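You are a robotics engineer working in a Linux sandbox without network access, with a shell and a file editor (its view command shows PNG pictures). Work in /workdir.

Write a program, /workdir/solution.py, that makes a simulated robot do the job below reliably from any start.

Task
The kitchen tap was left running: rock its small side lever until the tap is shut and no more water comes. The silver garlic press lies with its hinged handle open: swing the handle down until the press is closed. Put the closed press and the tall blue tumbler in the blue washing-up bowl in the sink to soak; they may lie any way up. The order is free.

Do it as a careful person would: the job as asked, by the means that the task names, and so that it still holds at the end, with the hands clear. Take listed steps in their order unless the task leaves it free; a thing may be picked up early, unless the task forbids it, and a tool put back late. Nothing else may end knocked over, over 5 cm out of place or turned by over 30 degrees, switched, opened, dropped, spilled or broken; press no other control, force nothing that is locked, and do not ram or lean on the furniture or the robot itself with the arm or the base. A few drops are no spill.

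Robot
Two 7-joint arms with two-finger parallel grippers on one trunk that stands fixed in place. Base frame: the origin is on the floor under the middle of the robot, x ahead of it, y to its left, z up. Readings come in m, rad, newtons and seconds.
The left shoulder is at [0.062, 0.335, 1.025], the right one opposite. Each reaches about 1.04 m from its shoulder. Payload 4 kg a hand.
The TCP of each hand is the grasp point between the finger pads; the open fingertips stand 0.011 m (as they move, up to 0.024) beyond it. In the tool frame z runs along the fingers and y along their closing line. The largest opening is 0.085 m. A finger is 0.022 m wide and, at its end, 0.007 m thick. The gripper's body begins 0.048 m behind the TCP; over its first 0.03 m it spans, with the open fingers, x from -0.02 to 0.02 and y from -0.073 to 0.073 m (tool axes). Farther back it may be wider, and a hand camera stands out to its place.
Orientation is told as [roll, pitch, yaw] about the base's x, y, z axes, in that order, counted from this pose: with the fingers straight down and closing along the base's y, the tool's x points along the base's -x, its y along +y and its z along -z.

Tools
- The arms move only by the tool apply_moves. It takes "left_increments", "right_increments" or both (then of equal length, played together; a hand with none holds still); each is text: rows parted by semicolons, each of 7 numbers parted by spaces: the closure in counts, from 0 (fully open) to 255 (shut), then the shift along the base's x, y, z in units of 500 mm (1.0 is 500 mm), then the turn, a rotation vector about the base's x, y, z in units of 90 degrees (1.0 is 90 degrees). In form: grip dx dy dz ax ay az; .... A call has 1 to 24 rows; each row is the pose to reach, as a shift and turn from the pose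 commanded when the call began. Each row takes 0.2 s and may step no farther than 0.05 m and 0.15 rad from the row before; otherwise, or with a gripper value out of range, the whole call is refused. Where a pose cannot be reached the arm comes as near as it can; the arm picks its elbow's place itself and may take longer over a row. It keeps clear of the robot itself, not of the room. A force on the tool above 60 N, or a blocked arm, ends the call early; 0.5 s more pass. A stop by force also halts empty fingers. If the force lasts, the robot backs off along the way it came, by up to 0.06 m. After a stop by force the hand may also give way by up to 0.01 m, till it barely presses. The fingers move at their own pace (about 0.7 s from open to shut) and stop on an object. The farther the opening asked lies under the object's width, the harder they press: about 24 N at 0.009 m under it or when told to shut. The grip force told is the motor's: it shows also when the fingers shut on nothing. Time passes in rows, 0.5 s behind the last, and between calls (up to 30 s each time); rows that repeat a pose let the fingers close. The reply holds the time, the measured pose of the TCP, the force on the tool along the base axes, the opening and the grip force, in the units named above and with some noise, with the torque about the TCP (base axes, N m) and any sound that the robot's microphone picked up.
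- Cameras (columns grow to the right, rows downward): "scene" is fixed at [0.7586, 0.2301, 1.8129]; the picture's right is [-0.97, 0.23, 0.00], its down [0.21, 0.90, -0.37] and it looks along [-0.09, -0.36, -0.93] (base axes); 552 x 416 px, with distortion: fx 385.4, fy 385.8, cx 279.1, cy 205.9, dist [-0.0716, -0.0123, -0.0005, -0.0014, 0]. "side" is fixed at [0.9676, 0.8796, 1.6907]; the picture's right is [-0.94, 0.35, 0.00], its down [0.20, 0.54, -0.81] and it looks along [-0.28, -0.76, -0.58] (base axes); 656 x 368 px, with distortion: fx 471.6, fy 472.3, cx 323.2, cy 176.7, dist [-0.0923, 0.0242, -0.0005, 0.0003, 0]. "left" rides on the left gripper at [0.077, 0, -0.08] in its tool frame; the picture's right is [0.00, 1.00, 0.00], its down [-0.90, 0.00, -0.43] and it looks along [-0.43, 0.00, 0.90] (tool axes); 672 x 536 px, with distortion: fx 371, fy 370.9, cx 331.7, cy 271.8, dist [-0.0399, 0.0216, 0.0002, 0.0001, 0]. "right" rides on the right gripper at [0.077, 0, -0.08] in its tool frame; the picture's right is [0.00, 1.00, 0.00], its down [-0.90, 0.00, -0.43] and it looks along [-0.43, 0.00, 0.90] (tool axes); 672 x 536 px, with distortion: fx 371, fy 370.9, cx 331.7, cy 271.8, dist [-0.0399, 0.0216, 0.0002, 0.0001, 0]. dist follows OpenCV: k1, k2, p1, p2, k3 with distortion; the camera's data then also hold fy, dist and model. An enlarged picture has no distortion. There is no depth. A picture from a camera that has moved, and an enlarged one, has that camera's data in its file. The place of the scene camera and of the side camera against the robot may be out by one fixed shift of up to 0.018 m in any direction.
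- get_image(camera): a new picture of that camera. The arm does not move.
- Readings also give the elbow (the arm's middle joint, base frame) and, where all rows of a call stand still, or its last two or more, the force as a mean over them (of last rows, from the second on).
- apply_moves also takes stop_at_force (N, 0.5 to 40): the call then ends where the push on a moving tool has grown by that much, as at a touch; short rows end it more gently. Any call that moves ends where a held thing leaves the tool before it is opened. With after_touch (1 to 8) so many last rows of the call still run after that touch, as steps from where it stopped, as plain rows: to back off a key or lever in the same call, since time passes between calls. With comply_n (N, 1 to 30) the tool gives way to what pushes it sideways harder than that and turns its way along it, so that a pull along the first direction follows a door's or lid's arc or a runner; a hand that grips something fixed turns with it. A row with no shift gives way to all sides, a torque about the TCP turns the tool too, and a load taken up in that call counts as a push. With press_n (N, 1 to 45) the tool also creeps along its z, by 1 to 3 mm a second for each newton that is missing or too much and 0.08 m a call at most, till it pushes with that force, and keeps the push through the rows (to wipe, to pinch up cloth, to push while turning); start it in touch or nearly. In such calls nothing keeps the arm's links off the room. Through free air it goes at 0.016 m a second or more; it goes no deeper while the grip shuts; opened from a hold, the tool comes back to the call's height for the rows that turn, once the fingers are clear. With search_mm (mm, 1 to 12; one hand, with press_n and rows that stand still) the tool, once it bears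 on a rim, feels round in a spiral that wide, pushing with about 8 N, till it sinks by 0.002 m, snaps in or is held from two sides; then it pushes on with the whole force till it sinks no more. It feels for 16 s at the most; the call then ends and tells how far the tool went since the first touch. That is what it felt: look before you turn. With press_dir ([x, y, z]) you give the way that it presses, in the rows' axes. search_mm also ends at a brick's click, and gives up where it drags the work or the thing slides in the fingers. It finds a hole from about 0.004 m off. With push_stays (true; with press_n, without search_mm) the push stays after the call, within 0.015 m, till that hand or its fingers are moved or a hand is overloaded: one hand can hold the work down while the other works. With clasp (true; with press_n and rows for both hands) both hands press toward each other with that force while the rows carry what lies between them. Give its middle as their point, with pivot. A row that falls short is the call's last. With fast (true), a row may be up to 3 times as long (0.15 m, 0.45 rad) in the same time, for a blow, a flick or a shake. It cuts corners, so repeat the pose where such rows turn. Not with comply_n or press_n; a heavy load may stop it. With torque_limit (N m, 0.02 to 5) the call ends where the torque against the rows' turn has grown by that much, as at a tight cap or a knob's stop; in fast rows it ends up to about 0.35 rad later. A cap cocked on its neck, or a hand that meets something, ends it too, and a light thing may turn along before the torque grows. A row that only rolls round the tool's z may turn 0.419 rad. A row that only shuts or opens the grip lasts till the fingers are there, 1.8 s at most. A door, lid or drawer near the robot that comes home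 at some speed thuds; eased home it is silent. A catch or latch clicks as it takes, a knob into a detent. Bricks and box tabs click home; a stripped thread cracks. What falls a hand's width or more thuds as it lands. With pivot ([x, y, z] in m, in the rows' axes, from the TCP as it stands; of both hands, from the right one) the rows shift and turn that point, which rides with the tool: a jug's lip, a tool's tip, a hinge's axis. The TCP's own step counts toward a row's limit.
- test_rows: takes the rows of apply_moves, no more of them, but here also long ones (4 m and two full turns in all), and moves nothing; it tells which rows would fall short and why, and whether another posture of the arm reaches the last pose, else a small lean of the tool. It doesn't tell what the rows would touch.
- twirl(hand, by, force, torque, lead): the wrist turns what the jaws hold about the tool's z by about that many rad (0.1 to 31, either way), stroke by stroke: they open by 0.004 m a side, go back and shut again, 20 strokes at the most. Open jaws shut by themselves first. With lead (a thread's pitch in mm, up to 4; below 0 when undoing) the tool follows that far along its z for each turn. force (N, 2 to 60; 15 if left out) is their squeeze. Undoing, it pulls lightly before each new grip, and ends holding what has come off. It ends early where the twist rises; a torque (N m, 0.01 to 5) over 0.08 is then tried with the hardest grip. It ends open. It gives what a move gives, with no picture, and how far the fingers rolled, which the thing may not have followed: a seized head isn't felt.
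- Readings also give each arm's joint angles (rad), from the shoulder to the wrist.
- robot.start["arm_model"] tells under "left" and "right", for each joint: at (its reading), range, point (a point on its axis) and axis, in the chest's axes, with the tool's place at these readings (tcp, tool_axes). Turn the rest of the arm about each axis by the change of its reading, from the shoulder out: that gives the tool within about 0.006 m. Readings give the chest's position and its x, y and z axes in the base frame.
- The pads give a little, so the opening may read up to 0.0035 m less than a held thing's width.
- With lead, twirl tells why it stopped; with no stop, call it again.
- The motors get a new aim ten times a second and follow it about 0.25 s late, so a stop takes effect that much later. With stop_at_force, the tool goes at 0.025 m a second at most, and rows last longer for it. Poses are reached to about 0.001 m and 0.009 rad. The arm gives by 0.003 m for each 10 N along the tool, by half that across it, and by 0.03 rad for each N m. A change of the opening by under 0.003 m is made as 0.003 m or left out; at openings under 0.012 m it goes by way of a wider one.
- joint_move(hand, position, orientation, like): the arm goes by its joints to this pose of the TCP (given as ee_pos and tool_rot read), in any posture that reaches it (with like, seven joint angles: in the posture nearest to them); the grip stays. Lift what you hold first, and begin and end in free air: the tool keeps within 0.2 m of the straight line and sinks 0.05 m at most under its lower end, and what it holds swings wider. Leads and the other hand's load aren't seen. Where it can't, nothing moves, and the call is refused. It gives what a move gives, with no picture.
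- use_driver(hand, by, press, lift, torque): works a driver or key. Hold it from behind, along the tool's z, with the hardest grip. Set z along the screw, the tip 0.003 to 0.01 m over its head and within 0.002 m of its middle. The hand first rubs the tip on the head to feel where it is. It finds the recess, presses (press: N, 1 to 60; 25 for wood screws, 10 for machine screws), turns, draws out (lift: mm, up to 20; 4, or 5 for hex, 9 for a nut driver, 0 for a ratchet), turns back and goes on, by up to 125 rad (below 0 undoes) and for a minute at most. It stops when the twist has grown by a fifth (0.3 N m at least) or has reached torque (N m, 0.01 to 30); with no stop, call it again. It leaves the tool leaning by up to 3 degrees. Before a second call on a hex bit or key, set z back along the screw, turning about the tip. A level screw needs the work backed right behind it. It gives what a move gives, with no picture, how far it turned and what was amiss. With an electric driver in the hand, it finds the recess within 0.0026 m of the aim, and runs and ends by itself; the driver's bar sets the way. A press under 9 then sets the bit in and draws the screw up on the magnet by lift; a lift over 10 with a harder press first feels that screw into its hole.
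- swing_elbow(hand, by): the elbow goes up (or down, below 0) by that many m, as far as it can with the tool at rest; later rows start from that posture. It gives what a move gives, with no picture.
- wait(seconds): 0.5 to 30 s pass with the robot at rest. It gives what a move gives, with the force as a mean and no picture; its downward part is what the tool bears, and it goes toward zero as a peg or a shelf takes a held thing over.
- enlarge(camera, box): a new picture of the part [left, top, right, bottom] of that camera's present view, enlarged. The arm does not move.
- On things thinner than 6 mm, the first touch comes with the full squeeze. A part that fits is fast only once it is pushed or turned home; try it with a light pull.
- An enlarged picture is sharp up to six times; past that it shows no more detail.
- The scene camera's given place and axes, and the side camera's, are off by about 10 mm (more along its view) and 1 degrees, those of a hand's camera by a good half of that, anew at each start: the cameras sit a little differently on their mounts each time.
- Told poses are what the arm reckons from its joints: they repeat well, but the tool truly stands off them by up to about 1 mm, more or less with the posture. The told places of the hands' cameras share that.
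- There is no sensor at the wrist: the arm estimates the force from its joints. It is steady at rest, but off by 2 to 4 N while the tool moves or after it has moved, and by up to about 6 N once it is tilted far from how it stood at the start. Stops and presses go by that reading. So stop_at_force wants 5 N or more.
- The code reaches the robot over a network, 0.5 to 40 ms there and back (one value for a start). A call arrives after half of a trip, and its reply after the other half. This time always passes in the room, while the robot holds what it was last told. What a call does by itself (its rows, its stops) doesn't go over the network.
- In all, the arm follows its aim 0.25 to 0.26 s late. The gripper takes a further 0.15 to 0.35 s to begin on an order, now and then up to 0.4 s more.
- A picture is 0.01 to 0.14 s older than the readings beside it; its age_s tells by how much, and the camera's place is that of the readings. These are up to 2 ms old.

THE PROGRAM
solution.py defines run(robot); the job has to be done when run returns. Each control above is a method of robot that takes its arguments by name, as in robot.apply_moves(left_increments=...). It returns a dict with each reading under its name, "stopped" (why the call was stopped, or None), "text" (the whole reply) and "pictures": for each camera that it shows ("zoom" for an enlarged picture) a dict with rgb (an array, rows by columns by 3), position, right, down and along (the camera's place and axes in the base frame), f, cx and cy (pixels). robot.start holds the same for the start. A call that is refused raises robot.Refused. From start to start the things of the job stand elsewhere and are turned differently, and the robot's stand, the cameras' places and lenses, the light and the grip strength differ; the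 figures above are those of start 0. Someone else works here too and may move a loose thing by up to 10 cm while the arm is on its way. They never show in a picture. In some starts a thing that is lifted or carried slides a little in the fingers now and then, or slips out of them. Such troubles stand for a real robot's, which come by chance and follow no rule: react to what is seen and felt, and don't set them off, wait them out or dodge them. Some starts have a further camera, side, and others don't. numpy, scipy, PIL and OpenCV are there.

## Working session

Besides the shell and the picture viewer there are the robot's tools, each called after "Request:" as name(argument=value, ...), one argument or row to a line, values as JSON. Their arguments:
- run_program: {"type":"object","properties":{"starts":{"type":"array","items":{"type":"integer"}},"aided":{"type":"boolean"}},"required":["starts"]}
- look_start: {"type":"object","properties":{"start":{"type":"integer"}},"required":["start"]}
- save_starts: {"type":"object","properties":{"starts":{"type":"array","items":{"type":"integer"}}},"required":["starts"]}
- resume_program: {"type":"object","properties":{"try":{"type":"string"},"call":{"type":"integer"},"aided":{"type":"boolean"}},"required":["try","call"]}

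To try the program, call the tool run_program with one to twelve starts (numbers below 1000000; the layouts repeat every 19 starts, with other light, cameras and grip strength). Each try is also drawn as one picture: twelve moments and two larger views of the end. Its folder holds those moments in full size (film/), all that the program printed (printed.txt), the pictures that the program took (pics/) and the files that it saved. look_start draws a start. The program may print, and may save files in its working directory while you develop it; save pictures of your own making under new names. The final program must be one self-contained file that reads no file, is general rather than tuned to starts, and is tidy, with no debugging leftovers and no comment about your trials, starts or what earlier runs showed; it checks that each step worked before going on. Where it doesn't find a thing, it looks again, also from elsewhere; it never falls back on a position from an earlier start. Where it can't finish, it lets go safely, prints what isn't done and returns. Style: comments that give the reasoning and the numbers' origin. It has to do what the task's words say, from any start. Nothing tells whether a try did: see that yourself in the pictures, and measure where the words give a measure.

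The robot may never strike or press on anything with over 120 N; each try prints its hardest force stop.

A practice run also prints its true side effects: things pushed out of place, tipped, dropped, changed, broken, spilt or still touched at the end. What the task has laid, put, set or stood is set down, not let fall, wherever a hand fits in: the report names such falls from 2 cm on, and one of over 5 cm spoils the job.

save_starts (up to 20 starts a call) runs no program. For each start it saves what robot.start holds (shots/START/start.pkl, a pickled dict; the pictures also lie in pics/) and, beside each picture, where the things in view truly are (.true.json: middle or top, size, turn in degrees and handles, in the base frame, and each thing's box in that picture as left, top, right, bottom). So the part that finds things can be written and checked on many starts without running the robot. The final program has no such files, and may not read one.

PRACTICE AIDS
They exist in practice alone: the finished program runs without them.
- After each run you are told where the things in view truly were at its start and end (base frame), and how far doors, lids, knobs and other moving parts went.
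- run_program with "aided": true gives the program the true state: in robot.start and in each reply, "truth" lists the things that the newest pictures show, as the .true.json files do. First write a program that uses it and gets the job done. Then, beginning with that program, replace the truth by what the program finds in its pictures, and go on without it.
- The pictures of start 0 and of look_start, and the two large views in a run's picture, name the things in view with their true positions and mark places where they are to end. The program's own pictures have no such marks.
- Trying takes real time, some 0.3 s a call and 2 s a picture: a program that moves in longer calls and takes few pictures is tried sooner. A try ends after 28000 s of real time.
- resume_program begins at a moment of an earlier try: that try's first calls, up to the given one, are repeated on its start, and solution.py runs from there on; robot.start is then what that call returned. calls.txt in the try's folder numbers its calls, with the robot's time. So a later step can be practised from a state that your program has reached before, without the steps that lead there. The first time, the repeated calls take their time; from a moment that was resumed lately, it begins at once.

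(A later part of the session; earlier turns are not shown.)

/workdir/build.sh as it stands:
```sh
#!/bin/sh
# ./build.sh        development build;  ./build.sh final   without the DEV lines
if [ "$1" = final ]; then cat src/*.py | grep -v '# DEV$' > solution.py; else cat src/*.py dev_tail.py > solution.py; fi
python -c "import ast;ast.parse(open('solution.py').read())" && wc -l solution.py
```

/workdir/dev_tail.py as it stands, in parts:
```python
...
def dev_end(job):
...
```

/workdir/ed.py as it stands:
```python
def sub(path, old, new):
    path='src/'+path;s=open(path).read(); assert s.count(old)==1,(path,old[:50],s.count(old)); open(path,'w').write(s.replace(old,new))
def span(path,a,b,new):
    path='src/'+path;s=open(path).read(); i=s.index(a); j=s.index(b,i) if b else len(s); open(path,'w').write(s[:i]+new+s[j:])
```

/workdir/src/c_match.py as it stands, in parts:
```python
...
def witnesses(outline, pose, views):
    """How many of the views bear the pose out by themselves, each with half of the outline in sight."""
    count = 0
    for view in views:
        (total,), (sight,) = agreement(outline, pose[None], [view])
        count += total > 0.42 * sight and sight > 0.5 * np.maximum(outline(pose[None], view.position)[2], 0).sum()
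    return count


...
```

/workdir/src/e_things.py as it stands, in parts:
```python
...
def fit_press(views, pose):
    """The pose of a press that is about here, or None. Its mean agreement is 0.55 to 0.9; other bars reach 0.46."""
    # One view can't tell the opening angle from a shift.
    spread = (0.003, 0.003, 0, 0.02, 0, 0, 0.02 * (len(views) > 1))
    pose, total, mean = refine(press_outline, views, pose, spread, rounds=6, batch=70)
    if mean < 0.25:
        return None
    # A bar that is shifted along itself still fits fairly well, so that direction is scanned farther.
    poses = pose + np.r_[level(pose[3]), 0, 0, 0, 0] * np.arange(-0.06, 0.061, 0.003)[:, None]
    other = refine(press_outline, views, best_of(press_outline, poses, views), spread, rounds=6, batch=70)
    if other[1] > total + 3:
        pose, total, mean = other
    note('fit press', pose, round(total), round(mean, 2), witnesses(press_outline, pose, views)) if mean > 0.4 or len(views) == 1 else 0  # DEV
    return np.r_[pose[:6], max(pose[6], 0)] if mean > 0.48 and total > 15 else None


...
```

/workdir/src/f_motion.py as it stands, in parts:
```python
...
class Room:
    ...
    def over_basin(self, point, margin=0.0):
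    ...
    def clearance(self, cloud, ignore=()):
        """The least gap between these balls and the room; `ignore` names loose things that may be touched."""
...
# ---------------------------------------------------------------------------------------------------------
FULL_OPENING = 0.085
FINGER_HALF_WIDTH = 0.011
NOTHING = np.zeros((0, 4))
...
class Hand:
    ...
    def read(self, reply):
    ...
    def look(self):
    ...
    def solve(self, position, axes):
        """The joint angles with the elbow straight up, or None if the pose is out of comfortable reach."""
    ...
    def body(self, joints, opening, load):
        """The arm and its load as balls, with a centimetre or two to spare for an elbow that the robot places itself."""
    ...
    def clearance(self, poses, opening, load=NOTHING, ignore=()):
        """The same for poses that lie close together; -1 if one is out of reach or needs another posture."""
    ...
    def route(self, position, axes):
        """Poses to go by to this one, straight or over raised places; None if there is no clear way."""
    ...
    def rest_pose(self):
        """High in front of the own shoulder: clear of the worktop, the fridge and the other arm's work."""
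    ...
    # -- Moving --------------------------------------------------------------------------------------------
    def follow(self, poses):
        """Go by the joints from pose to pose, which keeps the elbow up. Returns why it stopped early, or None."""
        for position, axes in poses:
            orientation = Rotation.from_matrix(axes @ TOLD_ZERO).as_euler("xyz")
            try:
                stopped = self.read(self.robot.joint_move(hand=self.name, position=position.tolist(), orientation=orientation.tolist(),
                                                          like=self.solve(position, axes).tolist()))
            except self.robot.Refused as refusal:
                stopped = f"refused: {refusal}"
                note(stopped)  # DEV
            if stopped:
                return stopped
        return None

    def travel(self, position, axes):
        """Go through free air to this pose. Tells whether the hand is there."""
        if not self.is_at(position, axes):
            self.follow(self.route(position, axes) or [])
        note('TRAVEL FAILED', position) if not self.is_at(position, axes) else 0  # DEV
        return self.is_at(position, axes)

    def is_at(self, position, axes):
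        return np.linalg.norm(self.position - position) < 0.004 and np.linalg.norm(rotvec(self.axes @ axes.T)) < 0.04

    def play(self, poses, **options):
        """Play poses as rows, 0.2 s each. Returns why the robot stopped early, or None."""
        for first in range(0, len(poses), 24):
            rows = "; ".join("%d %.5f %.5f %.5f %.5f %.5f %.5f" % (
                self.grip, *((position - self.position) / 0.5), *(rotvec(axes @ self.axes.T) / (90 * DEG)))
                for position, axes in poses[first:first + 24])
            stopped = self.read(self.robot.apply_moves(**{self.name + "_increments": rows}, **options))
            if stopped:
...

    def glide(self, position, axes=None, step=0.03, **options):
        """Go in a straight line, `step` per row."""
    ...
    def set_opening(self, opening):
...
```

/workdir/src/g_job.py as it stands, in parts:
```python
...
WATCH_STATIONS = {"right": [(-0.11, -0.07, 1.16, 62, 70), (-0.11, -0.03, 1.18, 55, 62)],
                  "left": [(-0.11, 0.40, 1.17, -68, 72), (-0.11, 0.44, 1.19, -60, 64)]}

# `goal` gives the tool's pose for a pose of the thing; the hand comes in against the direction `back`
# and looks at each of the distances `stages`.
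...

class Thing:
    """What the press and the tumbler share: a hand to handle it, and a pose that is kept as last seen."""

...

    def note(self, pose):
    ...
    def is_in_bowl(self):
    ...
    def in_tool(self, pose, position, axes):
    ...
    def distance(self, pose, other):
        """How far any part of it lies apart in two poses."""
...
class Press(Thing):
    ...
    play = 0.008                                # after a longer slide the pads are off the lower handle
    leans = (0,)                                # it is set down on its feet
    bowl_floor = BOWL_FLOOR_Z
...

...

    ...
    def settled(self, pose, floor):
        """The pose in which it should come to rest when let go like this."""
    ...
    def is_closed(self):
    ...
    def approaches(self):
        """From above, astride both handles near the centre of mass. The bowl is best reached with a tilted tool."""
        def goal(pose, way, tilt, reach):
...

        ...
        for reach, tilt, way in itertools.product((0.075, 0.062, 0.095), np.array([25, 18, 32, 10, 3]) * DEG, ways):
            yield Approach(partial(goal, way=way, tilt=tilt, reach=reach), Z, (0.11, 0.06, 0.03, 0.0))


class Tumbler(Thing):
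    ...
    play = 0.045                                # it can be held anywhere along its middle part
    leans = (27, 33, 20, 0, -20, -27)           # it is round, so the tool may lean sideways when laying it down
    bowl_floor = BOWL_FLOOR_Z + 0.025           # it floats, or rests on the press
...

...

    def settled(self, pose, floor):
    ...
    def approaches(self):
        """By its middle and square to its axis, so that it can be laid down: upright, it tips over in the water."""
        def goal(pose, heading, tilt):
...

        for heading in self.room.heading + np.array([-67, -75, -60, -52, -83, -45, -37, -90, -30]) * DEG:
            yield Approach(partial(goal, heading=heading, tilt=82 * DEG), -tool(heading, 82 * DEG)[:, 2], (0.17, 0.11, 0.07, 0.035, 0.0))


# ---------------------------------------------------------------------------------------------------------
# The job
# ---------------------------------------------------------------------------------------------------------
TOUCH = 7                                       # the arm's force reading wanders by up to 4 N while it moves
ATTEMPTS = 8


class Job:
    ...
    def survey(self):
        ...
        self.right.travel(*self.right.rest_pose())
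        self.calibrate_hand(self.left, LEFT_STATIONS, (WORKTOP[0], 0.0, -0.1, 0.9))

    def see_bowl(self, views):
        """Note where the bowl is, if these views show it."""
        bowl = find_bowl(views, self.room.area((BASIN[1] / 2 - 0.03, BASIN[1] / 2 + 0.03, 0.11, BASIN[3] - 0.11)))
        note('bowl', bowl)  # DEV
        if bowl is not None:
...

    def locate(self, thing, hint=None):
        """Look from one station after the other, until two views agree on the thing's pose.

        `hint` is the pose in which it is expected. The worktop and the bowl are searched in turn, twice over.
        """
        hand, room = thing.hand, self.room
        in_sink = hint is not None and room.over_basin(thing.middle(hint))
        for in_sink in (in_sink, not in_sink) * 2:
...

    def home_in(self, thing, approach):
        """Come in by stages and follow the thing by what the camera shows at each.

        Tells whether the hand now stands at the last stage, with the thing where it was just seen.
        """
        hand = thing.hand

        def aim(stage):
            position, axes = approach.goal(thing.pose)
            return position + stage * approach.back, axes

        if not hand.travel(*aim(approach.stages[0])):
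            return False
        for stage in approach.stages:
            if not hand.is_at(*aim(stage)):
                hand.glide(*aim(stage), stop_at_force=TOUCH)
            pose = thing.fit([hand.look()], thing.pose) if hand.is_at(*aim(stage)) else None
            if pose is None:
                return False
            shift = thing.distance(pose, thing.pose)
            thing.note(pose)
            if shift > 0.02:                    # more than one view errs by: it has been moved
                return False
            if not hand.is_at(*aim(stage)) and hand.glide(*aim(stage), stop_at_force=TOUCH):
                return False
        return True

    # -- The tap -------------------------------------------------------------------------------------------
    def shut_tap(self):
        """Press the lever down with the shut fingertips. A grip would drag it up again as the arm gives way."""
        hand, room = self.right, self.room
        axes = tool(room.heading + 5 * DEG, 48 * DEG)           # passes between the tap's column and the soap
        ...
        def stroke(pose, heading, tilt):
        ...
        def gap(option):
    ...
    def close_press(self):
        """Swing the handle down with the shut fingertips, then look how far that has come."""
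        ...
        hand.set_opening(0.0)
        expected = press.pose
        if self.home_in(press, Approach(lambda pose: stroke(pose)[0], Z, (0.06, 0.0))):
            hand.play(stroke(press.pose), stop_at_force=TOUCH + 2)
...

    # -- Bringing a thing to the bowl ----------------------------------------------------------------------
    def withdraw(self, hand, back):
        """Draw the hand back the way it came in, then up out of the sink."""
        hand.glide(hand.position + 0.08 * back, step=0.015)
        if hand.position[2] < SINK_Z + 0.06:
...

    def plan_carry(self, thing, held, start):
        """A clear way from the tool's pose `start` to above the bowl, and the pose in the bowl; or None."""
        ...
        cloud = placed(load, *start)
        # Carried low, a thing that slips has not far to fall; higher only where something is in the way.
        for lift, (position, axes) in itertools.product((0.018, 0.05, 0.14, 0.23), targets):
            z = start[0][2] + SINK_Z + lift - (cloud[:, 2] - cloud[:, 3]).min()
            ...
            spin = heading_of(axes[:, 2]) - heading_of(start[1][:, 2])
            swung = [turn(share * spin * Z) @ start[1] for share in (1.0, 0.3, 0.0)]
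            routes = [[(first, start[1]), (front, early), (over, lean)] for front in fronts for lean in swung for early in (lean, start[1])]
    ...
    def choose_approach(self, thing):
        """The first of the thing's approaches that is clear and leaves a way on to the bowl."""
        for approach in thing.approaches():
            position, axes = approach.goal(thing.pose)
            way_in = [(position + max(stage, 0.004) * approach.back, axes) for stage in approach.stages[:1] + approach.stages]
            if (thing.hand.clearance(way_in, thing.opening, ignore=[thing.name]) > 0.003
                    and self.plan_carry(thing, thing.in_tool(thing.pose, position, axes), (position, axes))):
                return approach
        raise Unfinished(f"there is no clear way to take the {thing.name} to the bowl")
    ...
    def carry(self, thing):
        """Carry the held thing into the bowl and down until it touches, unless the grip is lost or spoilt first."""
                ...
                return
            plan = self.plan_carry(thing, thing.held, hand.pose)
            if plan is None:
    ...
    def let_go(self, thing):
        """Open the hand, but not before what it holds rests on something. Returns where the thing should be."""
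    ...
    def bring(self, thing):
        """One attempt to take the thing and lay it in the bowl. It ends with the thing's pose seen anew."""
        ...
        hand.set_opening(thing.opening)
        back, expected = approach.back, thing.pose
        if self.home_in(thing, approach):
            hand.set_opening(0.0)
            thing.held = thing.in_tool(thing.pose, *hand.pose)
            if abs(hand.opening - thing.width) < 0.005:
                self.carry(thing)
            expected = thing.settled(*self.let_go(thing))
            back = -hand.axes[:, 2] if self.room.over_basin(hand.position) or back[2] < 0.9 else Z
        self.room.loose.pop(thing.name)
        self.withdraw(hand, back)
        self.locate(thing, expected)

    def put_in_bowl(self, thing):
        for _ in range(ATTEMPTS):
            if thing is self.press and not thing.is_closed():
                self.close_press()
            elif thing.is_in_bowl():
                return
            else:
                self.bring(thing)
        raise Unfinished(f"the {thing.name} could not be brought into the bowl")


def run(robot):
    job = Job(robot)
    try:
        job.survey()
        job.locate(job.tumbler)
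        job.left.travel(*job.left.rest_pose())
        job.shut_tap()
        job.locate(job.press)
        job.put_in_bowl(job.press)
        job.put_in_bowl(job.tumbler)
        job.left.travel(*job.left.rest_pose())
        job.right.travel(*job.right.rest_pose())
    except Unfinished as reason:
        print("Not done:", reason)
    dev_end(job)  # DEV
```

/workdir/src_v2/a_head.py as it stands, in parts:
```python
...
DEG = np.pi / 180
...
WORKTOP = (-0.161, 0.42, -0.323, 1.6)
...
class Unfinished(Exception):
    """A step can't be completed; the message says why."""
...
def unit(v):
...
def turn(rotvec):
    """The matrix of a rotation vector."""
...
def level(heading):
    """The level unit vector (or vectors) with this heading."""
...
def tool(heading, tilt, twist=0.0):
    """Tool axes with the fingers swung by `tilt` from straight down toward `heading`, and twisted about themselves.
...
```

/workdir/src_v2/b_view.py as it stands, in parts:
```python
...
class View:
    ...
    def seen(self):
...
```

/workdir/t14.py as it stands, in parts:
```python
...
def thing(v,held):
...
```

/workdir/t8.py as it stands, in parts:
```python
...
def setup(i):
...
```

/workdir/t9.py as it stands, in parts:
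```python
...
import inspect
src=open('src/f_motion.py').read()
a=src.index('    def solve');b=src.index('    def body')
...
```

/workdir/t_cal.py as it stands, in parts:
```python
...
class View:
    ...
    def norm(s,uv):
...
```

```bash
cd /workdir && python - <<'EOF'
from ed import *
G='g_job.py'
sub('e_things.py','''mean > 0.48 and total > 15 else None''','''mean > 0.4 and total > 15 else None''')
sub('e_things.py','Its mean agreement is 0.55 to 0.9; other bars reach 0.46.','Its mean agreement is 0.55 to 0.9; speckles reach 0.2.')
sub('c_match.py','''    """How many of the views bear the pose out by themselves, each with half of the outline in sight."""
''','''    """How many of the views bear the pose out by themselves, each with half of the outline in sight.

    The true things agree by 0.55 or more; look-alikes such as mugs and the worktop's trim by up to 0.46.
    """
''')
sub('c_match.py','total > 0.42 * sight','total > 0.48 * sight')
span(G,'# `goal` gives the tool','class Thing','''# `goal` gives the tool's pose for a pose of the thing; the hand comes to it by way of the offsets `stages`.
Approach = namedtuple("Approach", "goal stages")


''')
sub(G,'Z, (0.11, 0.06, 0.03, 0.0))','np.outer((0.11, 0.06, 0.03, 0.0), Z))')
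sub(G,'''            yield Approach(partial(goal, heading=heading, tilt=82 * DEG), -tool(heading, 82 * DEG)[:, 2], (0.17, 0.11, 0.07, 0.035, 0.0))
''','''            # The hand comes down so far away that it misses even a tumbler that has been moved toward it.
            stages = np.outer((0.16, 0.16, 0.11, 0.075, 0.04, 0.0), -tool(heading, 82 * DEG)[:, 2])
            stages[0] += 0.14 * Z
            yield Approach(partial(goal, heading=heading, tilt=82 * DEG), stages)
''')
span(G,'    def home_in','    # -- The tap','''    def home_in(self, thing, approach):
        """Come in by stages and follow the thing by what the camera shows at each.

        Tells whether the hand now stands at the goal, with the thing where it was just seen. If it doesn't,
        it has gone back the way it came.
        """
        hand, trail = thing.hand, []

        def reach(stage):
            position, axes = approach.goal(thing.pose)
            return hand.is_at(position + stage, axes, 0.002) or not hand.glide(position + stage, axes, stop_at_force=TOUCH)

        position, axes = approach.goal(thing.pose)
        if not hand.travel(position + approach.stages[0], axes):
            return False
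        for stage in approach.stages:
            trail.append(hand.pose)
            pose = thing.fit([hand.look()], thing.pose) if reach(stage) else None
            if pose is None:
                break
            shift = thing.distance(pose, thing.pose)
            thing.note(pose)
            if shift > 0.02 or not reach(stage):        # one view errs by less than that: it has been moved
                break
        else:
            return True
        for pose in trail[:0:-1]:
            hand.glide(*pose, step=0.015)
        return False

''')
span(G,'        expected = press.pose\n','    # -- Bringing','''        if self.home_in(press, Approach(lambda pose: stroke(pose)[0], np.outer((0.06, 0.03, 0.0), Z))):
            hand.play(stroke(press.pose), stop_at_force=TOUCH + 2)
            press.note(np.r_[press.pose[:6], 0])
            self.withdraw(hand, Z)
        self.locate(press)

''')
sub(G,'''    def locate(self, thing, hint=None):
        """Look from one station after the other, until two views agree on the thing's pose.

        `hint` is the pose in which it is expected. The worktop and the bowl are searched in turn, twice over.
        """
        hand, room = thing.hand, self.room
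''','''    def locate(self, thing):
        """Look from one station after the other, until two views agree on the thing's pose.

        The worktop and the bowl are searched in turn, twice over, beginning where the thing is expected.
        """
        hand, room, hint = thing.hand, self.room, thing.pose
''')
sub(G,'''            way_in = [(position + max(stage, 0.004) * approach.back, axes) for stage in approach.stages[:1] + approach.stages]
''','''            way_in = [(position + stage + 0.004 * Z, axes) for stage in (approach.stages[0], *approach.stages)]
''')
sub(G,'itertools.product((0.018, 0.05, 0.14, 0.23), targets)','itertools.product((thing.lift, 0.06, 0.14, 0.23), targets)')
sub(G,'''    leans = (0,) ''','''    lift = 0.03                                 # carried lower, it could slide down and be dragged along
    leans = (0,) ''')
sub(G,'''    leans = (27,''','''    lift = 0.015                                # if it slides, it soon stands on the worktop again
    leans = (27,''')
span(G,'        back, expected = approach.back',None,'''        if self.home_in(thing, approach):
            hand.set_opening(0.0)
            thing.held = thing.in_tool(thing.pose, *hand.pose)
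            if abs(hand.opening - thing.width) < 0.005:
                self.carry(thing)
            thing.note(thing.settled(*self.let_go(thing)))
            self.withdraw(hand, -hand.axes[:, 2] if self.room.over_basin(hand.position) else unit(approach.stages[-2]))
        self.locate(thing)

    def put_in_bowl(self, thing):
        self.locate(thing)
        for _ in range(ATTEMPTS):
            if thing is self.press and not thing.is_closed():
                self.close_press()
            elif thing.is_in_bowl():
                return
            else:
                self.bring(thing)
        raise Unfinished("the attempts are used up")

    def attempt(self, step, failure):
        """Carry out a step and park both hands. Tells whether the step worked, and prints what isn't done."""
        try:
            step()
            return True
        except Unfinished as reason:
            print(f"Not done: {failure}, because {reason}.")
            return False
        finally:
            for hand in (self.left, self.right):
                hand.travel(*hand.rest_pose())


def run(robot):
    job = Job(robot)
    if job.attempt(job.survey, "the whole job"):
        job.attempt(job.shut_tap, "shutting the tap")
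        job.attempt(partial(job.put_in_bowl, job.press), "closing the garlic press and putting it in the bowl")
        job.attempt(partial(job.put_in_bowl, job.tumbler), "putting the tumbler in the bowl")
    dev_end(job)  # DEV
''')
sub(G,'''(WORKTOP[0], 0.0, -0.1, 0.9))
''','''(WORKTOP[0], 0.0, -0.1, 0.9))
        try:
            self.locate(self.tumbler)           # so that the press is not carried into it
        except Unfinished:
            pass                                # it is searched for again when its turn comes
''')
F='f_motion.py'
sub(F,'''    def is_at(self, position, axes):
        return np.linalg.norm(self.position - position) < 0.004 and''','''    def is_at(self, position, axes, tolerance=0.004):
        return np.linalg.norm(self.position - position) < tolerance and''')
sub(F,'''            try:
                stopped = self.read(self.robot.joint_move(hand=self.name, position=position.tolist(), orientation=orientation.tolist(),
                                                          like=self.solve(position, axes).tolist()))
            except self.robot.Refused as refusal:
                stopped = f"refused: {refusal}"
                note(stopped)  # DEV
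''','''            stopped = self.move(self.robot.joint_move, hand=self.name, position=position.tolist(),
                                orientation=orientation.tolist(), like=self.solve(position, axes).tolist())
''')
sub(F,'''    def follow(self, poses):''','''    def move(self, control, **arguments):
        """Call one of the robot's controls. Returns why it stopped early or was refused, or None."""
        try:
            return self.read(control(**arguments))
        except self.robot.Refused as refusal:
            note('refused', refusal)  # DEV
            return f"refused: {refusal}"

    def follow(self, poses):''')
sub(F,'''self.read(self.robot.apply_moves(**{self.name + "_increments": rows}, **options))''','''self.move(self.robot.apply_moves, **{self.name + "_increments": rows}, **options)''')
sub(F,'''        if not self.is_at(position, axes):
            self.follow(self.route(position, axes) or [])
''','''        if not self.is_at(position, axes):
            if self.room.clearance(self.body(self.joints, self.opening, NOTHING)) < 0.005:
                self.glide(self.position + 0.05 * Z, stop_at_force=TOUCH)       # no route begins this close to things
            self.follow(self.route(position, axes) or [])
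''')
sub(G,'''TOUCH = 7                                       # the arm's force reading wanders by up to 4 N while it moves
''','')
sub(F,'''FULL_OPENING = 0.085
''','''TOUCH = 7                                       # the arm's force reading wanders by up to 4 N while it moves
FULL_OPENING = 0.085
''')
sub(G,'''        """Draw the hand back the way it came in, then up out of the sink."""
        hand.glide(hand.position + 0.08 * back, step=0.015)''','''        """Draw the hand back the way it came in, then up out of the sink."""
        hand.glide(hand.position + 0.09 * back, step=0.015)''')
EOF
cat t7.py | head -40; ./build.sh
```

```text
from t8 import *
def trial(job,b):
    o=[]
    try:
        job.press.note(np.r_[job.press.pose[:6],60*DEG]);st=job.closing_stroke();o.append('cl %.0f/%.0f'%(st.keywords['heading']/DEG,st.keywords['tilt']))
    except Unfinished: o.append('CLOSEFAIL')
    job.press.note(np.r_[job.press.pose[:6],0])
    for th in (job.press,job.tumbler):
        t=time.time();hand=th.hand
        try:
            ap=job.choose_approach(th);g=ap.goal(th.pose);held=th.in_tool(th.pose,*g);way,tg=job.plan_carry(th,held,g)
            o.append('%s %s lift %.3f n %d tgt %s %.1fs'%(th.name[:3],[round(v/DEG) if k!='reach' else v for k,v in ap.goal.keywords.items()],way[0][0][2]-g[0][2],len(way),(tool_angles(tg[1])/DEG).round(),time.time()-t))
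        except Unfinished: o.append(th.name+' FAIL %.1f'%(time.time()-t))
        if th is job.press: th.note(np.r_[b-.084*level(.4)[:2],.759,.4,0,0,0])
    return o
if __name__=='__main__':
  for i in map(int,sys.argv[1:]):
    job,T=setup(i)
    w=[]
    for x,y,z,h,t in WATCH_STATIONS:
        job.right.position,job.right.axes=job.right.rest_pose();job.right.joints=job.right.solve(*job.right.pose)
        w.append(len(job.right.route(job.room.point(x,y,z),tool(h*DEG,t*DEG)) or []))
    print(i,w,' | '.join(trial(job,job.room.bowl)))
1452 solution.py
```

```bash
cd /workdir && python - <<'EOF'
s=open('t7.py').read()
s=s.replace('''    for x,y,z,h,t in WATCH_STATIONS:
        job.right.position,job.right.axes=job.right.rest_pose();job.right.joints=job.right.solve(*job.right.pose)
        w.append(len(job.right.route(''','''    for hand in (job.left,job.right):
      for x,y,z,h,t in WATCH_STATIONS[hand.name]:
        hand.position,hand.axes=hand.rest_pose();hand.joints=hand.solve(*hand.pose)
        w.append(len(hand.route(''')
open('t7.py','w').write(s)
EOF
(python t7.py 0 1 2 3 4 5 6 7 8 9 > a.txt &  python t7.py 10 11 12 13 14 15 16 17 18 > b.txt; wait); cat a.txt b.txt | sed -E 's/ +/ /g; s/lift //g; s/tgt //g' | cut -c1-170
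```

```text
0 [1, 1, 1, 1] cl 0/0 | gar [180, 25, 0.075] 0.033 n 7 [29. 25. -0.] 0.1s | tum [-67, 82] 0.018 n 9 [ -22. 28. -105.] 0.2s
1 [1, 1, 1, 1] cl 0/0 | gar [0, 25, 0.075] 0.033 n 7 [15. 25. -0.] 0.1s | tum [-67, 82] 0.018 n 11 [ -35. 28. -105.] 0.2s
2 [1, 1, 1, 1] cl 0/-10 | gar [180, 25, 0.075] 0.033 n 10 [22. 25. -0.] 0.1s | tum [-60, 82] 0.018 n 11 [ -29. 28. -105.] 0.2s
3 [1, 1, 1, 1] cl 0/0 | gar [0, 25, 0.075] 0.033 n 7 [25. 25. -0.] 0.1s | tum [-37, 82] 0.233 n 12 [ -26. 28. -105.] 0.5s
4 [1, 1, 1, 1] cl 0/0 | gar [0, 25, 0.075] 0.033 n 8 [29. 25. -0.] 0.1s | tum [-67, 82] 0.018 n 9 [ -22. 28. -105.] 0.2s
5 [1, 1, 1, 1] cl 180/15 | gar [180, 25, 0.075] 0.033 n 8 [29. 25. -0.] 0.1s | tum [-67, 82] 0.018 n 9 [ -22. 28. -105.] 0.2s
6 [1, 1, 1, 1] cl 0/-10 | gar [180, 25, 0.075] 0.033 n 9 [22. 25. -0.] 0.1s | tum [-45, 82] 0.143 n 11 [ -34. 21. -111.] 0.4s
7 [1, 1, 1, 1] cl 0/0 | gar [180, 25, 0.075] 0.033 n 7 [22. 25. -0.] 0.1s | tum [-45, 82] 0.143 n 11 [-19. 21. 111.] 0.4s
8 [1, 1, 1, 1] cl 0/0 | gar [0, 25, 0.075] 0.033 n 7 [29. 25. -0.] 0.1s | tum [-67, 82] 0.018 n 9 [ -22. 28. -105.] 0.2s
9 [1, 1, 1, 1] cl 0/0 | gar [180, 25, 0.075] 0.033 n 8 [29. 25. -0.] 0.1s | tum [-37, 82] 0.233 n 12 [ -22. 28. -105.] 0.5s
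10 [1, 1, 1, 1] cl 0/0 | gar [0, 25, 0.075] 0.033 n 6 [29. 25. -0.] 0.1s | tum [-52, 82] 0.018 n 11 [ -27. 21. -111.] 0.2s
11 [1, 1, 1, 1] cl 180/0 | gar [0, 25, 0.075] 0.033 n 9 [29. 25. -0.] 0.1s | tum [-45, 82] 0.018 n 11 [-13. 21. 111.] 0.2s
12 [1, 1, 1, 1] cl 135/10 | gar [0, 18, 0.075] 0.033 n 11 [25. 18. -0.] 0.1s | tum [-67, 82] 0.018 n 9 [ -26. 28. -105.] 0.2s
13 [1, 1, 1, 1] cl 180/0 | gar [0, 25, 0.075] 0.033 n 8 [29. 25. -0.] 0.1s | tum [-45, 82] 0.018 n 10 [-13. 21. 111.] 0.2s
14 [1, 1, 1, 1] cl 0/0 | gar [0, 25, 0.075] 0.033 n 8 [29. 25. -0.] 0.1s | tum [-45, 82] 0.018 n 10 [-13. 21. 111.] 0.2s
15 [1, 1, 1, 1] cl 0/0 | gar [180, 25, 0.075] 0.033 n 7 [22. 25. -0.] 0.1s | tum [-52, 82] 0.018 n 11 [-19. 21. 111.] 0.2s
16 [1, 1, 1, 1] cl 0/0 | gar [0, 25, 0.075] 0.033 n 6 [29. 25. -0.] 0.1s | tum [-52, 82] 0.018 n 11 [ -27. 21. -111.] 0.2s
17 [1, 1, 1, 1] cl 180/0 | gar [0, 25, 0.075] 0.033 n 9 [29. 25. -0.] 0.1s | tum [-52, 82] 0.018 n 11 [ -27. 21. -111.] 0.2s
18 [1, 1, 1, 1] cl 86/10 | gar [0, 25, 0.075] 0.033 n 9 [22. 25. -0.] 0.1s | tum [-67, 82] 0.018 n 9 [ -29. 28. -105.] 0.2s
```

```bash
cd /workdir && python - <<'EOF'
from ed import *
G='g_job.py'
sub(G,'''        for heading in self.room.heading + np.array([-67, -75, -60, -52, -83, -45, -37, -90, -30]) * DEG:
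            # The hand comes down so far away that it misses even a tumbler that has been moved toward it.
            stages = np.outer((0.16, 0.16, 0.11, 0.075, 0.04, 0.0), -tool(heading, 82 * DEG)[:, 2])
            stages[0] += 0.14 * Z
''','''        headings = self.room.heading + np.array([-67, -75, -60, -52, -83, -45, -37, -90, -30]) * DEG
        # Reach allowing, the hand comes down so far away that it misses even a tumbler that has been moved toward it.
        for far, heading in itertools.product((0.16, 0.13, 0.10), headings):
            stages = np.outer((far, far, 0.075, 0.04, 0.0), -tool(heading, 82 * DEG)[:, 2])
            stages[0] += 0.14 * Z
''')
sub(G,'def plan_carry(self, thing, held, start):','def plan_carry(self, thing, held, start, lifts):')
sub(G,'''        # Carried low, a thing that slips has not far to fall; higher only where something is in the way.
        for lift, (position, axes) in itertools.product((thing.lift, 0.06, 0.14, 0.23), targets):''','''        for lift, (position, axes) in itertools.product(lifts, targets):''')
sub(G,'''        for approach in thing.approaches():
            position''','''        for lift, approach in itertools.product(thing.lifts, thing.approaches()):
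            position''')
sub(G,'(position, axes))):\n                return approach','(position, axes), [lift])):\n                return approach')
sub(G,'self.plan_carry(thing, thing.held, hand.pose)','self.plan_carry(thing, thing.held, hand.pose, thing.lifts)')
sub(G,'''    lift = 0.03                                 # carried lower, it could slide down and be dragged along
''','''    lifts = (0.03, 0.14, 0.23)                  # carried lower, it could slide down and be dragged along
''')
sub(G,'''    lift = 0.015                                # if it slides, it soon stands on the worktop again
''','''    lifts = (0.015, 0.06, 0.14, 0.23)           # carried low, it stands on the worktop again if it slides
''')
EOF
sed -i 's/job.plan_carry(th,held,g)/job.plan_carry(th,held,g,th.lifts)/; s/way\[0\]\[0\]\[2\]-g\[0\]\[2\],len(way)/way[0][0][2]-g[0][2],1000*np.linalg.norm(ap.stages[1])/' t7.py
(python t7.py 0 1 2 3 4 5 6 7 8 9 > a.txt &  python t7.py 10 11 12 13 14 15 16 17 18 > b.txt; wait); cat a.txt b.txt | sed -E 's/ +/ /g; s/lift //g; s/tgt //g; s/\[1, 1, 1, 1\].*\| tum//' | cut -c1-170; ./build.sh
```

```text
0  [-67, 82] 0.018 n 160 [ -22. 28. -105.] 0.2s
1  [-67, 82] 0.018 n 160 [ -35. 28. -105.] 0.2s
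2  [-60, 82] 0.018 n 160 [ -29. 28. -105.] 0.2s
3  [-45, 82] 0.143 n 130 [ -26. 28. -105.] 1.7s
4  [-67, 82] 0.018 n 160 [ -22. 28. -105.] 0.2s
5  [-67, 82] 0.018 n 160 [ -22. 28. -105.] 0.2s
6  [-52, 82] 0.018 n 130 [-19. 21. 111.] 0.5s
7  [-52, 82] 0.018 n 130 [-19. 21. 111.] 0.5s
8  [-67, 82] 0.018 n 160 [ -22. 28. -105.] 0.2s
9  [-45, 82] 0.018 n 130 [-13. 21. 111.] 0.4s
10  [-52, 82] 0.018 n 160 [ -27. 21. -111.] 0.2s
11  [-45, 82] 0.018 n 160 [-13. 21. 111.] 0.2s
12  [-67, 82] 0.018 n 160 [ -26. 28. -105.] 0.2s
13  [-45, 82] 0.018 n 160 [-13. 21. 111.] 0.2s
14  [-45, 82] 0.018 n 160 [-13. 21. 111.] 0.2s
15  [-52, 82] 0.018 n 160 [-19. 21. 111.] 0.2s
16  [-52, 82] 0.018 n 160 [ -27. 21. -111.] 0.2s
17  [-52, 82] 0.018 n 160 [ -27. 21. -111.] 0.2s
18  [-67, 82] 0.018 n 160 [ -29. 28. -105.] 0.2s
1452 solution.py
```

```bash
cd /workdir && cat > t18.py <<'EOF'
from t8 import *
job,T=setup(3);th=job.tumbler;hand=th.hand
job.press.note(np.r_[job.room.bowl-.084*level(.4)[:2],.759,.4,0,0,0])
for ap in th.approaches():
    p,a=ap.goal(th.pose)
    c=hand.clearance([(p+s+.004*Z,a) for s in (ap.stages[0],*ap.stages)],th.opening,ignore=[th.name])
    if c>0:
        held=th.in_tool(th.pose,p,a);print(round(ap.goal.keywords['heading']/DEG),np.linalg.norm(ap.stages[1]).round(2),round(c,3),job.plan_carry(th,held,(p,a),[.015]) is not None,hand.solve(p,a).round(2))
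ap=[x for x in th.approaches() if round(x.goal.keywords['heading']/DEG)==-45][1];p,a=ap.goal(th.pose);held=th.in_tool(th.pose,p,a)
old=hand.clearance
def spy(poses,*a,**k):
    r=old(poses,*a,**k)
    if len(poses)>3 and spy.n<4:
        spy.n+=1;W=[hand.solve(*q) for q in poses];print(r,[None if w is None else w[4:].round(1).tolist() for w in W])
        if r>-1: print([round(hand.gap([u,v],*a,**k),3) for u,v in zip(W,W[1:])])
    return r
spy.n=0;hand.clearance=spy;job.plan_carry(th,held,(p,a),[.015])
EOF
python t18.py
```

```text
-37 0.16 0.071 False [-1.02  0.79  0.    1.85 -1.42  1.5   2.64]
-30 0.16 0.072 False [-1.03  0.75  0.    1.98 -1.53  1.43  2.72]
-45 0.13 0.071 False [-1.01  0.84  0.    1.7  -1.31  1.58  2.56]
-37 0.13 0.071 False [-1.02  0.79  0.    1.85 -1.42  1.5   2.64]
-30 0.13 0.072 False [-1.03  0.75  0.    1.98 -1.53  1.43  2.72]
-45 0.1 0.071 False [-1.01  0.84  0.    1.7  -1.31  1.58  2.56]
-37 0.1 0.071 False [-1.02  0.79  0.    1.85 -1.42  1.5   2.64]
-30 0.1 0.072 False [-1.03  0.75  0.    1.98 -1.53  1.43  2.72]
-1.0 [[-1.3, 1.6, 2.5], [-1.5, 1.4, 2.7], None, None, None, None, None, None, None, None, [-0.1, 0.4, -1.4], [-0.0, 0.7, -1.8]]
-1.0 [[-1.3, 1.6, 2.5], [-1.5, 1.5, 2.7], [-1.7, 1.4, 2.9], None, None, None, None, None, None, None, [-0.1, 0.4, -1.4], [-0.0, 0.7, -1.8]]
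-1.0 [[-1.3, 1.6, 2.5], [-1.5, 1.5, 2.7], [-1.8, 1.4, 2.9], None, None, None, None, None, [-2.2, 0.4, 1.6], None, [-0.3, 0.4, -1.1], [-0.0, 0.7, -1.8]]
-1.0 [[-1.3, 1.6, 2.5], [-1.5, 1.5, 2.7], [-1.7, 1.4, 2.9], None, None, None, None, None, [-2.2, 0.4, 1.6], None, [-0.3, 0.4, -1.1], [-0.0, 0.7, -1.8]]
```

```bash
cd /workdir && python - <<'EOF'
from ed import *
G='g_job.py'
sub(G,'''            swung = [turn(share * spin * Z) @ start[1] for share in (1.0, 0.3, 0.0)]''','''            swung = [turn(angle * Z) @ start[1] for angle in (spin, 0.3 * spin, 0.0, -0.45, 0.45, -0.7)]''')
EOF
python t7.py 3 9 6 | sed -E 's/ +/ /g; s/lift //g; s/tgt //g; s/\[1, 1, 1, 1\].*\| tum//' | cut -c1-170; ./build.sh
```

```text
3  [-37, 82] 0.018 n 160 [ -26. 28. -105.] 0.2s
9  [-37, 82] 0.018 n 160 [ -22. 28. -105.] 0.2s
6  [-45, 82] 0.018 n 160 [ -29. 28. -105.] 0.2s
1452 solution.py
```

Request:
run_program(
  starts=[2,6,9,11,13,14],
  aided=true,
)

```text
start 2: the program ran to its end; ended at 525 s after 249 calls; force stops 0; side effects: none; picture: runs/018_start2/film.png
truly, at the start (base frame, m): kitchen tap middle [0.948, -0.201, 0.965], turned to 14.0 degrees (shut 0.0, open 40.0); garlic press handle middle [0.551, -0.496, 0.988], turned to 59.9 degrees (shut 0.0, open 115.0); garlic press middle [0.586, -0.457, 0.916], turned 138.0 degrees; washing-up bowl middle [0.785, -0.035, 0.798], turned 180.0 degrees; tall tumbler middle [0.526, 0.313, 1.003], turned -28.0 degrees
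truly, at the end (base frame, m): kitchen tap middle [0.942, -0.201, 0.958], turned to -0.0 degrees (shut 0.0, open 40.0); garlic press handle middle [0.797, -0.032, 0.764], turned to -0.0 degrees (shut 0.0, open 115.0); garlic press middle [0.784, -0.037, 0.751], turned -68.0 degrees; washing-up bowl middle [0.785, -0.035, 0.798], turned 180.0 degrees; tall tumbler middle [0.791, -0.034, 0.801], turned 164.0 degrees; floral tea towel middle [0.585, -0.622, 1.213], its own corners [[0.584, -0.635, 1.485], [0.655, -0.652, 1.194], [0.596, -0.624, 0.989], [0.491, -0.656, 1.106]], 11% lying open; small pot holder middle [0.576, -0.644, 1.361], its own corners [[0.575, -0.645, 1.424], [0.522, -0.629, 1.361], [0.577, -0.641, 1.301], [0.631, -0.642, 1.363]], 34% lying open; mug middle [0.717, 0.38, 0.952], turned 140.0 degrees
truly, parts that move: kitchen tap turns from 0 (shut) to 40 (open) degrees: 14 at the start, -0 to 14 on the way, -0 at the end; garlic press handle turns from 0 (shut) to 115 (open) degrees: 59.9 at the start, -0 to 59.9 on the way, -0 at the end; hand soap bottle pump slides from 0 (shut) to 14 (open) mm: -0 at the start, -0 to -0 on the way, -0 at the end; dish soap bottle pump slides from 0 (shut) to 14 (open) mm: -0 at the start, -0 to -0 on the way, -0 at the end
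Not done: closing the garlic press and putting it in the bowl, because the garlic press was not found.

start 6: the program ran to its end; ended at 411 s after 209 calls; force stops 0; side effects: none; picture: runs/018_start6/film.png
truly, at the start (base frame, m): kitchen tap middle [0.948, -0.201, 0.965], turned to 14.0 degrees (shut 0.0, open 40.0); garlic press handle middle [0.6, -0.471, 0.988], turned to 59.9 degrees (shut 0.0, open 115.0); garlic press middle [0.597, -0.418, 0.916], turned -176.0 degrees; washing-up bowl middle [0.785, -0.035, 0.798], turned 180.0 degrees; tall tumbler middle [0.516, 0.442, 1.003], turned 132.0 degrees; floral tea towel middle [0.585, -0.622, 1.213], its own corners [[0.584, -0.635, 1.485], [0.655, -0.652, 1.194], [0.596, -0.624, 0.989], [0.491, -0.656, 1.106]], 11% lying open; small pot holder middle [0.576, -0.644, 1.361], its own corners [[0.575, -0.645, 1.424], [0.522, -0.629, 1.361], [0.577, -0.641, 1.301], [0.631, -0.642, 1.363]], 34% lying open; sponge middle [0.798, -0.482, 1.008]; magnetic list board middle [0.43, -0.802, 1.21], turned -90.0 degrees; marker pen middle [0.427, -0.802, 1.239], turned -90.0 degrees
truly, at the end (base frame, m): kitchen tap middle [0.942, -0.201, 0.958], turned to -0.0 degrees (shut 0.0, open 40.0); garlic press handle middle [0.796, -0.03, 0.764], turned to -0.0 degrees (shut 0.0, open 115.0); garlic press middle [0.784, -0.035, 0.751], turned -68.0 degrees; washing-up bowl middle [0.785, -0.035, 0.798], turned 180.0 degrees; tall tumbler middle [0.777, -0.034, 0.803], turned 170.0 degrees; floral tea towel middle [0.585, -0.622, 1.213], its own corners [[0.584, -0.635, 1.485], [0.655, -0.652, 1.194], [0.596, -0.624, 0.989], [0.491, -0.656, 1.106]], 11% lying open; small pot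 holder middle [0.576, -0.644, 1.361], its own corners [[0.575, -0.645, 1.424], [0.522, -0.629, 1.361], [0.577, -0.641, 1.301], [0.631, -0.642, 1.363]], 34% lying open; mug middle [0.717, 0.38, 0.952], turned 140.0 degrees
truly, parts that move: kitchen tap turns from 0 (shut) to 40 (open) degrees: 14 at the start, -0 to 14 on the way, -0 at the end; garlic press handle turns from 0 (shut) to 115 (open) degrees: 59.9 at the start, -0 to 59.9 on the way, -0 at the end; hand soap bottle pump slides from 0 (shut) to 14 (open) mm: -0 at the start, -0 to -0 on the way, -0 at the end; dish soap bottle pump slides from 0 (shut) to 14 (open) mm: -0 at the start, -0 to -0 on the way, -0 at the end

start 9: the program ran to its end; ended at 336 s after 167 calls; force stops 0; side effects: none; picture: runs/018_start9/film.png
truly, at the start (base frame, m): kitchen tap middle [0.948, -0.101, 0.965], turned to 14.0 degrees (shut 0.0, open 40.0); garlic press handle middle [0.562, -0.311, 0.988], turned to 59.9 degrees (shut 0.0, open 115.0); garlic press middle [0.541, -0.263, 0.916], turned -156.0 degrees; washing-up bowl middle [0.785, 0.065, 0.798], turned -180.0 degrees; tall tumbler middle [0.547, 0.559, 1.003], turned 146.0 degrees; floral tea towel middle [0.585, -0.521, 1.213], its own corners [[0.584, -0.535, 1.485], [0.655, -0.552, 1.194], [0.596, -0.524, 0.989], [0.491, -0.556, 1.106]], 11% lying open; small pot holder middle [0.576, -0.543, 1.361], its own corners [[0.575, -0.545, 1.424], [0.522, -0.529, 1.361], [0.577, -0.541, 1.301], [0.632, -0.542, 1.363]], 34% lying open; sponge middle [0.798, -0.381, 1.008]
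truly, at the end (base frame, m): kitchen tap middle [0.942, -0.101, 0.958], turned to -0.0 degrees (shut 0.0, open 40.0); garlic press handle middle [0.796, 0.068, 0.764], turned to -0.0 degrees (shut 0.0, open 115.0); garlic press middle [0.785, 0.061, 0.751], turned -62.0 degrees; washing-up bowl middle [0.785, 0.065, 0.798], turned 180.0 degrees; tall tumbler middle [0.791, 0.065, 0.803], turned -96.0 degrees; floral tea towel middle [0.585, -0.521, 1.213], its own corners [[0.584, -0.535, 1.485], [0.655, -0.552, 1.194], [0.596, -0.524, 0.989], [0.491, -0.556, 1.106]], 11% lying open; small pot holder middle [0.576, -0.543, 1.361], its own corners [[0.575, -0.545, 1.424], [0.522, -0.529, 1.361], [0.577, -0.541, 1.301], [0.632, -0.542, 1.363]], 34% lying open; mug middle [0.717, 0.481, 0.952], turned 140.0 degrees; pot holder middle [0.769, -0.531, 1.402], its own corners [[0.77, -0.535, 1.487], [0.708, -0.506, 1.397], [0.772, -0.547, 1.323], [0.821, -0.492, 1.397]], 40% lying open; sponge middle [0.798, -0.381, 1.008]
truly, parts that move: kitchen tap turns from 0 (shut) to 40 (open) degrees: 14 at the start, -0 to 14 on the way, -0 at the end; garlic press handle turns from 0 (shut) to 115 (open) degrees: 59.9 at the start, -0 to 59.9 on the way, -0 at the end; hand soap bottle pump slides from 0 (shut) to 14 (open) mm: -0 at the start, -0 to -0 on the way, -0 at the end; dish soap bottle pump slides from 0 (shut) to 14 (open) mm: -0 at the start, -0 to -0 on the way, -0 at the end

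start 11: the program ran to its end; ended at 448 s after 224 calls; force stops 0; side effects: none; picture: runs/018_start11/film.png
truly, at the start (base frame, m): kitchen tap middle [0.948, -0.101, 0.965], turned to 14.0 degrees (shut 0.0, open 40.0); garlic press handle middle [0.505, -0.274, 0.988], turned to 59.9 degrees (shut 0.0, open 115.0); garlic press middle [0.501, -0.326, 0.916], turned -5.0 degrees; washing-up bowl middle [0.785, 0.065, 0.798], turned 180.0 degrees; tall tumbler middle [0.564, 0.499, 1.003], turned 98.0 degrees; floral tea towel middle [0.585, -0.522, 1.213], its own corners [[0.584, -0.535, 1.485], [0.655, -0.552, 1.194], [0.596, -0.524, 0.989], [0.491, -0.556, 1.106]], 11% lying open
truly, at the end (base frame, m): kitchen tap middle [0.942, -0.101, 0.958], turned to -0.0 degrees (shut 0.0, open 40.0); garlic press handle middle [0.773, 0.057, 0.764], turned to -0.0 degrees (shut 0.0, open 115.0); garlic press middle [0.785, 0.064, 0.751], turned 118.0 degrees; washing-up bowl middle [0.785, 0.065, 0.798], turned 180.0 degrees; tall tumbler middle [0.769, 0.064, 0.802], turned 175.0 degrees; floral tea towel middle [0.585, -0.522, 1.213], its own corners [[0.584, -0.535, 1.485], [0.655, -0.552, 1.194], [0.596, -0.524, 0.989], [0.491, -0.556, 1.106]], 11% lying open; small pot holder middle [0.576, -0.544, 1.361], its own corners [[0.575, -0.545, 1.424], [0.522, -0.529, 1.361], [0.577, -0.541, 1.301], [0.631, -0.542, 1.363]], 34% lying open; magnetic list board middle [0.43, -0.702, 1.21], turned -90.0 degrees; mug middle [0.717, 0.48, 0.952], turned 140.0 degrees; pot holder middle [0.769, -0.532, 1.402], its own corners [[0.769, -0.535, 1.487], [0.708, -0.506, 1.397], [0.772, -0.548, 1.323], [0.821, -0.493, 1.397]], 40% lying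 open; sponge middle [0.798, -0.382, 1.008]
truly, parts that move: kitchen tap turns from 0 (shut) to 40 (open) degrees: 14 at the start, -0 to 14 on the way, -0 at the end; garlic press handle turns from 0 (shut) to 115 (open) degrees: 59.9 at the start, -0 to 59.9 on the way, -0 at the end; hand soap bottle pump slides from 0 (shut) to 14 (open) mm: -0 at the start, -0 to -0 on the way, -0 at the end; dish soap bottle pump slides from 0 (shut) to 14 (open) mm: -0 at the start, -0 to -0 on the way, -0 at the end; sink cupboard door turns from 0 (shut) to 95 (open) degrees: 0 at the start, 0 to 0 on the way, 0 at the end

start 13: the program ran to its end; ended at 495 s after 211 calls; force stops 0; side effects: none; picture: runs/018_start13/film.png
truly, at the start (base frame, m): kitchen tap middle [0.948, -0.101, 0.965], turned to 14.0 degrees (shut 0.0, open 40.0); garlic press handle middle [0.57, -0.284, 0.988], turned to 59.9 degrees (shut 0.0, open 115.0); garlic press middle [0.588, -0.334, 0.916], turned 20.0 degrees; washing-up bowl middle [0.785, 0.065, 0.798], turned 180.0 degrees; tall tumbler middle [0.511, 0.446, 1.003], turned 125.0 degrees; floral tea towel middle [0.585, -0.522, 1.213], its own corners [[0.584, -0.535, 1.485], [0.655, -0.552, 1.194], [0.596, -0.524, 0.989], [0.491, -0.556, 1.106]], 11% lying open; small pot holder middle [0.576, -0.544, 1.361], its own corners [[0.575, -0.545, 1.424], [0.522, -0.529, 1.361], [0.577, -0.541, 1.301], [0.631, -0.542, 1.363]], 34% lying open
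truly, at the end (base frame, m): kitchen tap middle [0.942, -0.101, 0.958], turned to -0.0 degrees (shut 0.0, open 40.0); garlic press handle middle [0.534, -0.255, 0.929], turned to -0.0 degrees (shut 0.0, open 115.0); garlic press middle [0.539, -0.268, 0.916], turned 19.0 degrees; washing-up bowl middle [0.783, 0.065, 0.798], turned -180.0 degrees; tall tumbler middle [0.781, 0.068, 0.772], turned -21.0 degrees; floral tea towel middle [0.585, -0.522, 1.213], its own corners [[0.584, -0.535, 1.485], [0.655, -0.552, 1.194], [0.596, -0.524, 0.989], [0.491, -0.556, 1.106]], 11% lying open; small pot holder middle [0.576, -0.544, 1.361], its own corners [[0.575, -0.545, 1.424], [0.522, -0.529, 1.361], [0.577, -0.541, 1.301], [0.631, -0.542, 1.363]], 34% lying open; marker pen middle [0.427, -0.702, 1.239], turned -90.0 degrees; mug middle [0.717, 0.48, 0.952], turned 140.0 degrees; pot holder middle [0.769, -0.532, 1.402], its own corners [[0.769, -0.535, 1.487], [0.708, -0.506, 1.397], [0.772, -0.548, 1.323], [0.821, -0.493, 1.397]], 40% lying open; sponge middle [0.798, -0.382, 1.008]
truly, parts that move: kitchen tap turns from 0 (shut) to 40 (open) degrees: 14 at the start, -0 to 14 on the way, -0 at the end; garlic press handle turns from 0 (shut) to 115 (open) degrees: 59.9 at the start, -0 to 59.9 on the way, -0 at the end; hand soap bottle pump slides from 0 (shut) to 14 (open) mm: -0 at the start, -0 to -0 on the way, -0 at the end; dish soap bottle pump slides from 0 (shut) to 14 (open) mm: -0 at the start, -0 to -0 on the way, -0 at the end
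Not done: closing the garlic press and putting it in the bowl, because the attempts are used up.

start 14: the program ran to its end; ended at 552 s after 211 calls; force stops 0; side effects: none; picture: runs/018_start14/film.png
truly, at the start (base frame, m): kitchen tap middle [0.948, -0.101, 0.965], turned to 14.0 degrees (shut 0.0, open 40.0); garlic press handle middle [0.546, -0.223, 0.988], turned to 59.9 degrees (shut 0.0, open 115.0); garlic press middle [0.575, -0.267, 0.916], turned 33.0 degrees; washing-up bowl middle [0.785, 0.065, 0.798], turned 180.0 degrees; tall tumbler middle [0.543, 0.459, 1.003], turned 114.0 degrees; floral tea towel middle [0.585, -0.522, 1.213], its own corners [[0.584, -0.535, 1.485], [0.655, -0.552, 1.194], [0.596, -0.524, 0.989], [0.491, -0.556, 1.106]], 11% lying open
truly, at the end (base frame, m): kitchen tap middle [0.942, -0.101, 0.958], turned to -0.0 degrees (shut 0.0, open 40.0); garlic press handle middle [0.568, -0.256, 0.929], turned to -0.0 degrees (shut 0.0, open 115.0); garlic press middle [0.575, -0.267, 0.916], turned 33.0 degrees; washing-up bowl middle [0.785, 0.065, 0.798], turned 180.0 degrees; tall tumbler middle [0.785, 0.064, 0.771], turned 177.0 degrees; floral tea towel middle [0.585, -0.522, 1.213], its own corners [[0.584, -0.535, 1.485], [0.655, -0.552, 1.194], [0.596, -0.524, 0.989], [0.491, -0.556, 1.106]], 11% lying open; mug middle [0.717, 0.48, 0.952], turned 140.0 degrees; pot holder middle [0.769, -0.532, 1.402], its own corners [[0.769, -0.535, 1.487], [0.708, -0.506, 1.397], [0.772, -0.548, 1.323], [0.821, -0.493, 1.397]], 40% lying open; sponge middle [0.798, -0.382, 1.008]
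truly, parts that move: kitchen tap turns from 0 (shut) to 40 (open) degrees: 14 at the start, -0 to 14 on the way, -0 at the end; garlic press handle turns from 0 (shut) to 115 (open) degrees: 59.9 at the start, -0 to 59.9 on the way, -0 at the end; hand soap bottle pump slides from 0 (shut) to 14 (open) mm: -0 at the start, -0 to -0 on the way, -0 at the end; dish soap bottle pump slides from 0 (shut) to 14 (open) mm: -0 at the start, -0 to -0 on the way, -0 at the end
Not done: closing the garlic press and putting it in the bowl, because the attempts are used up.
```

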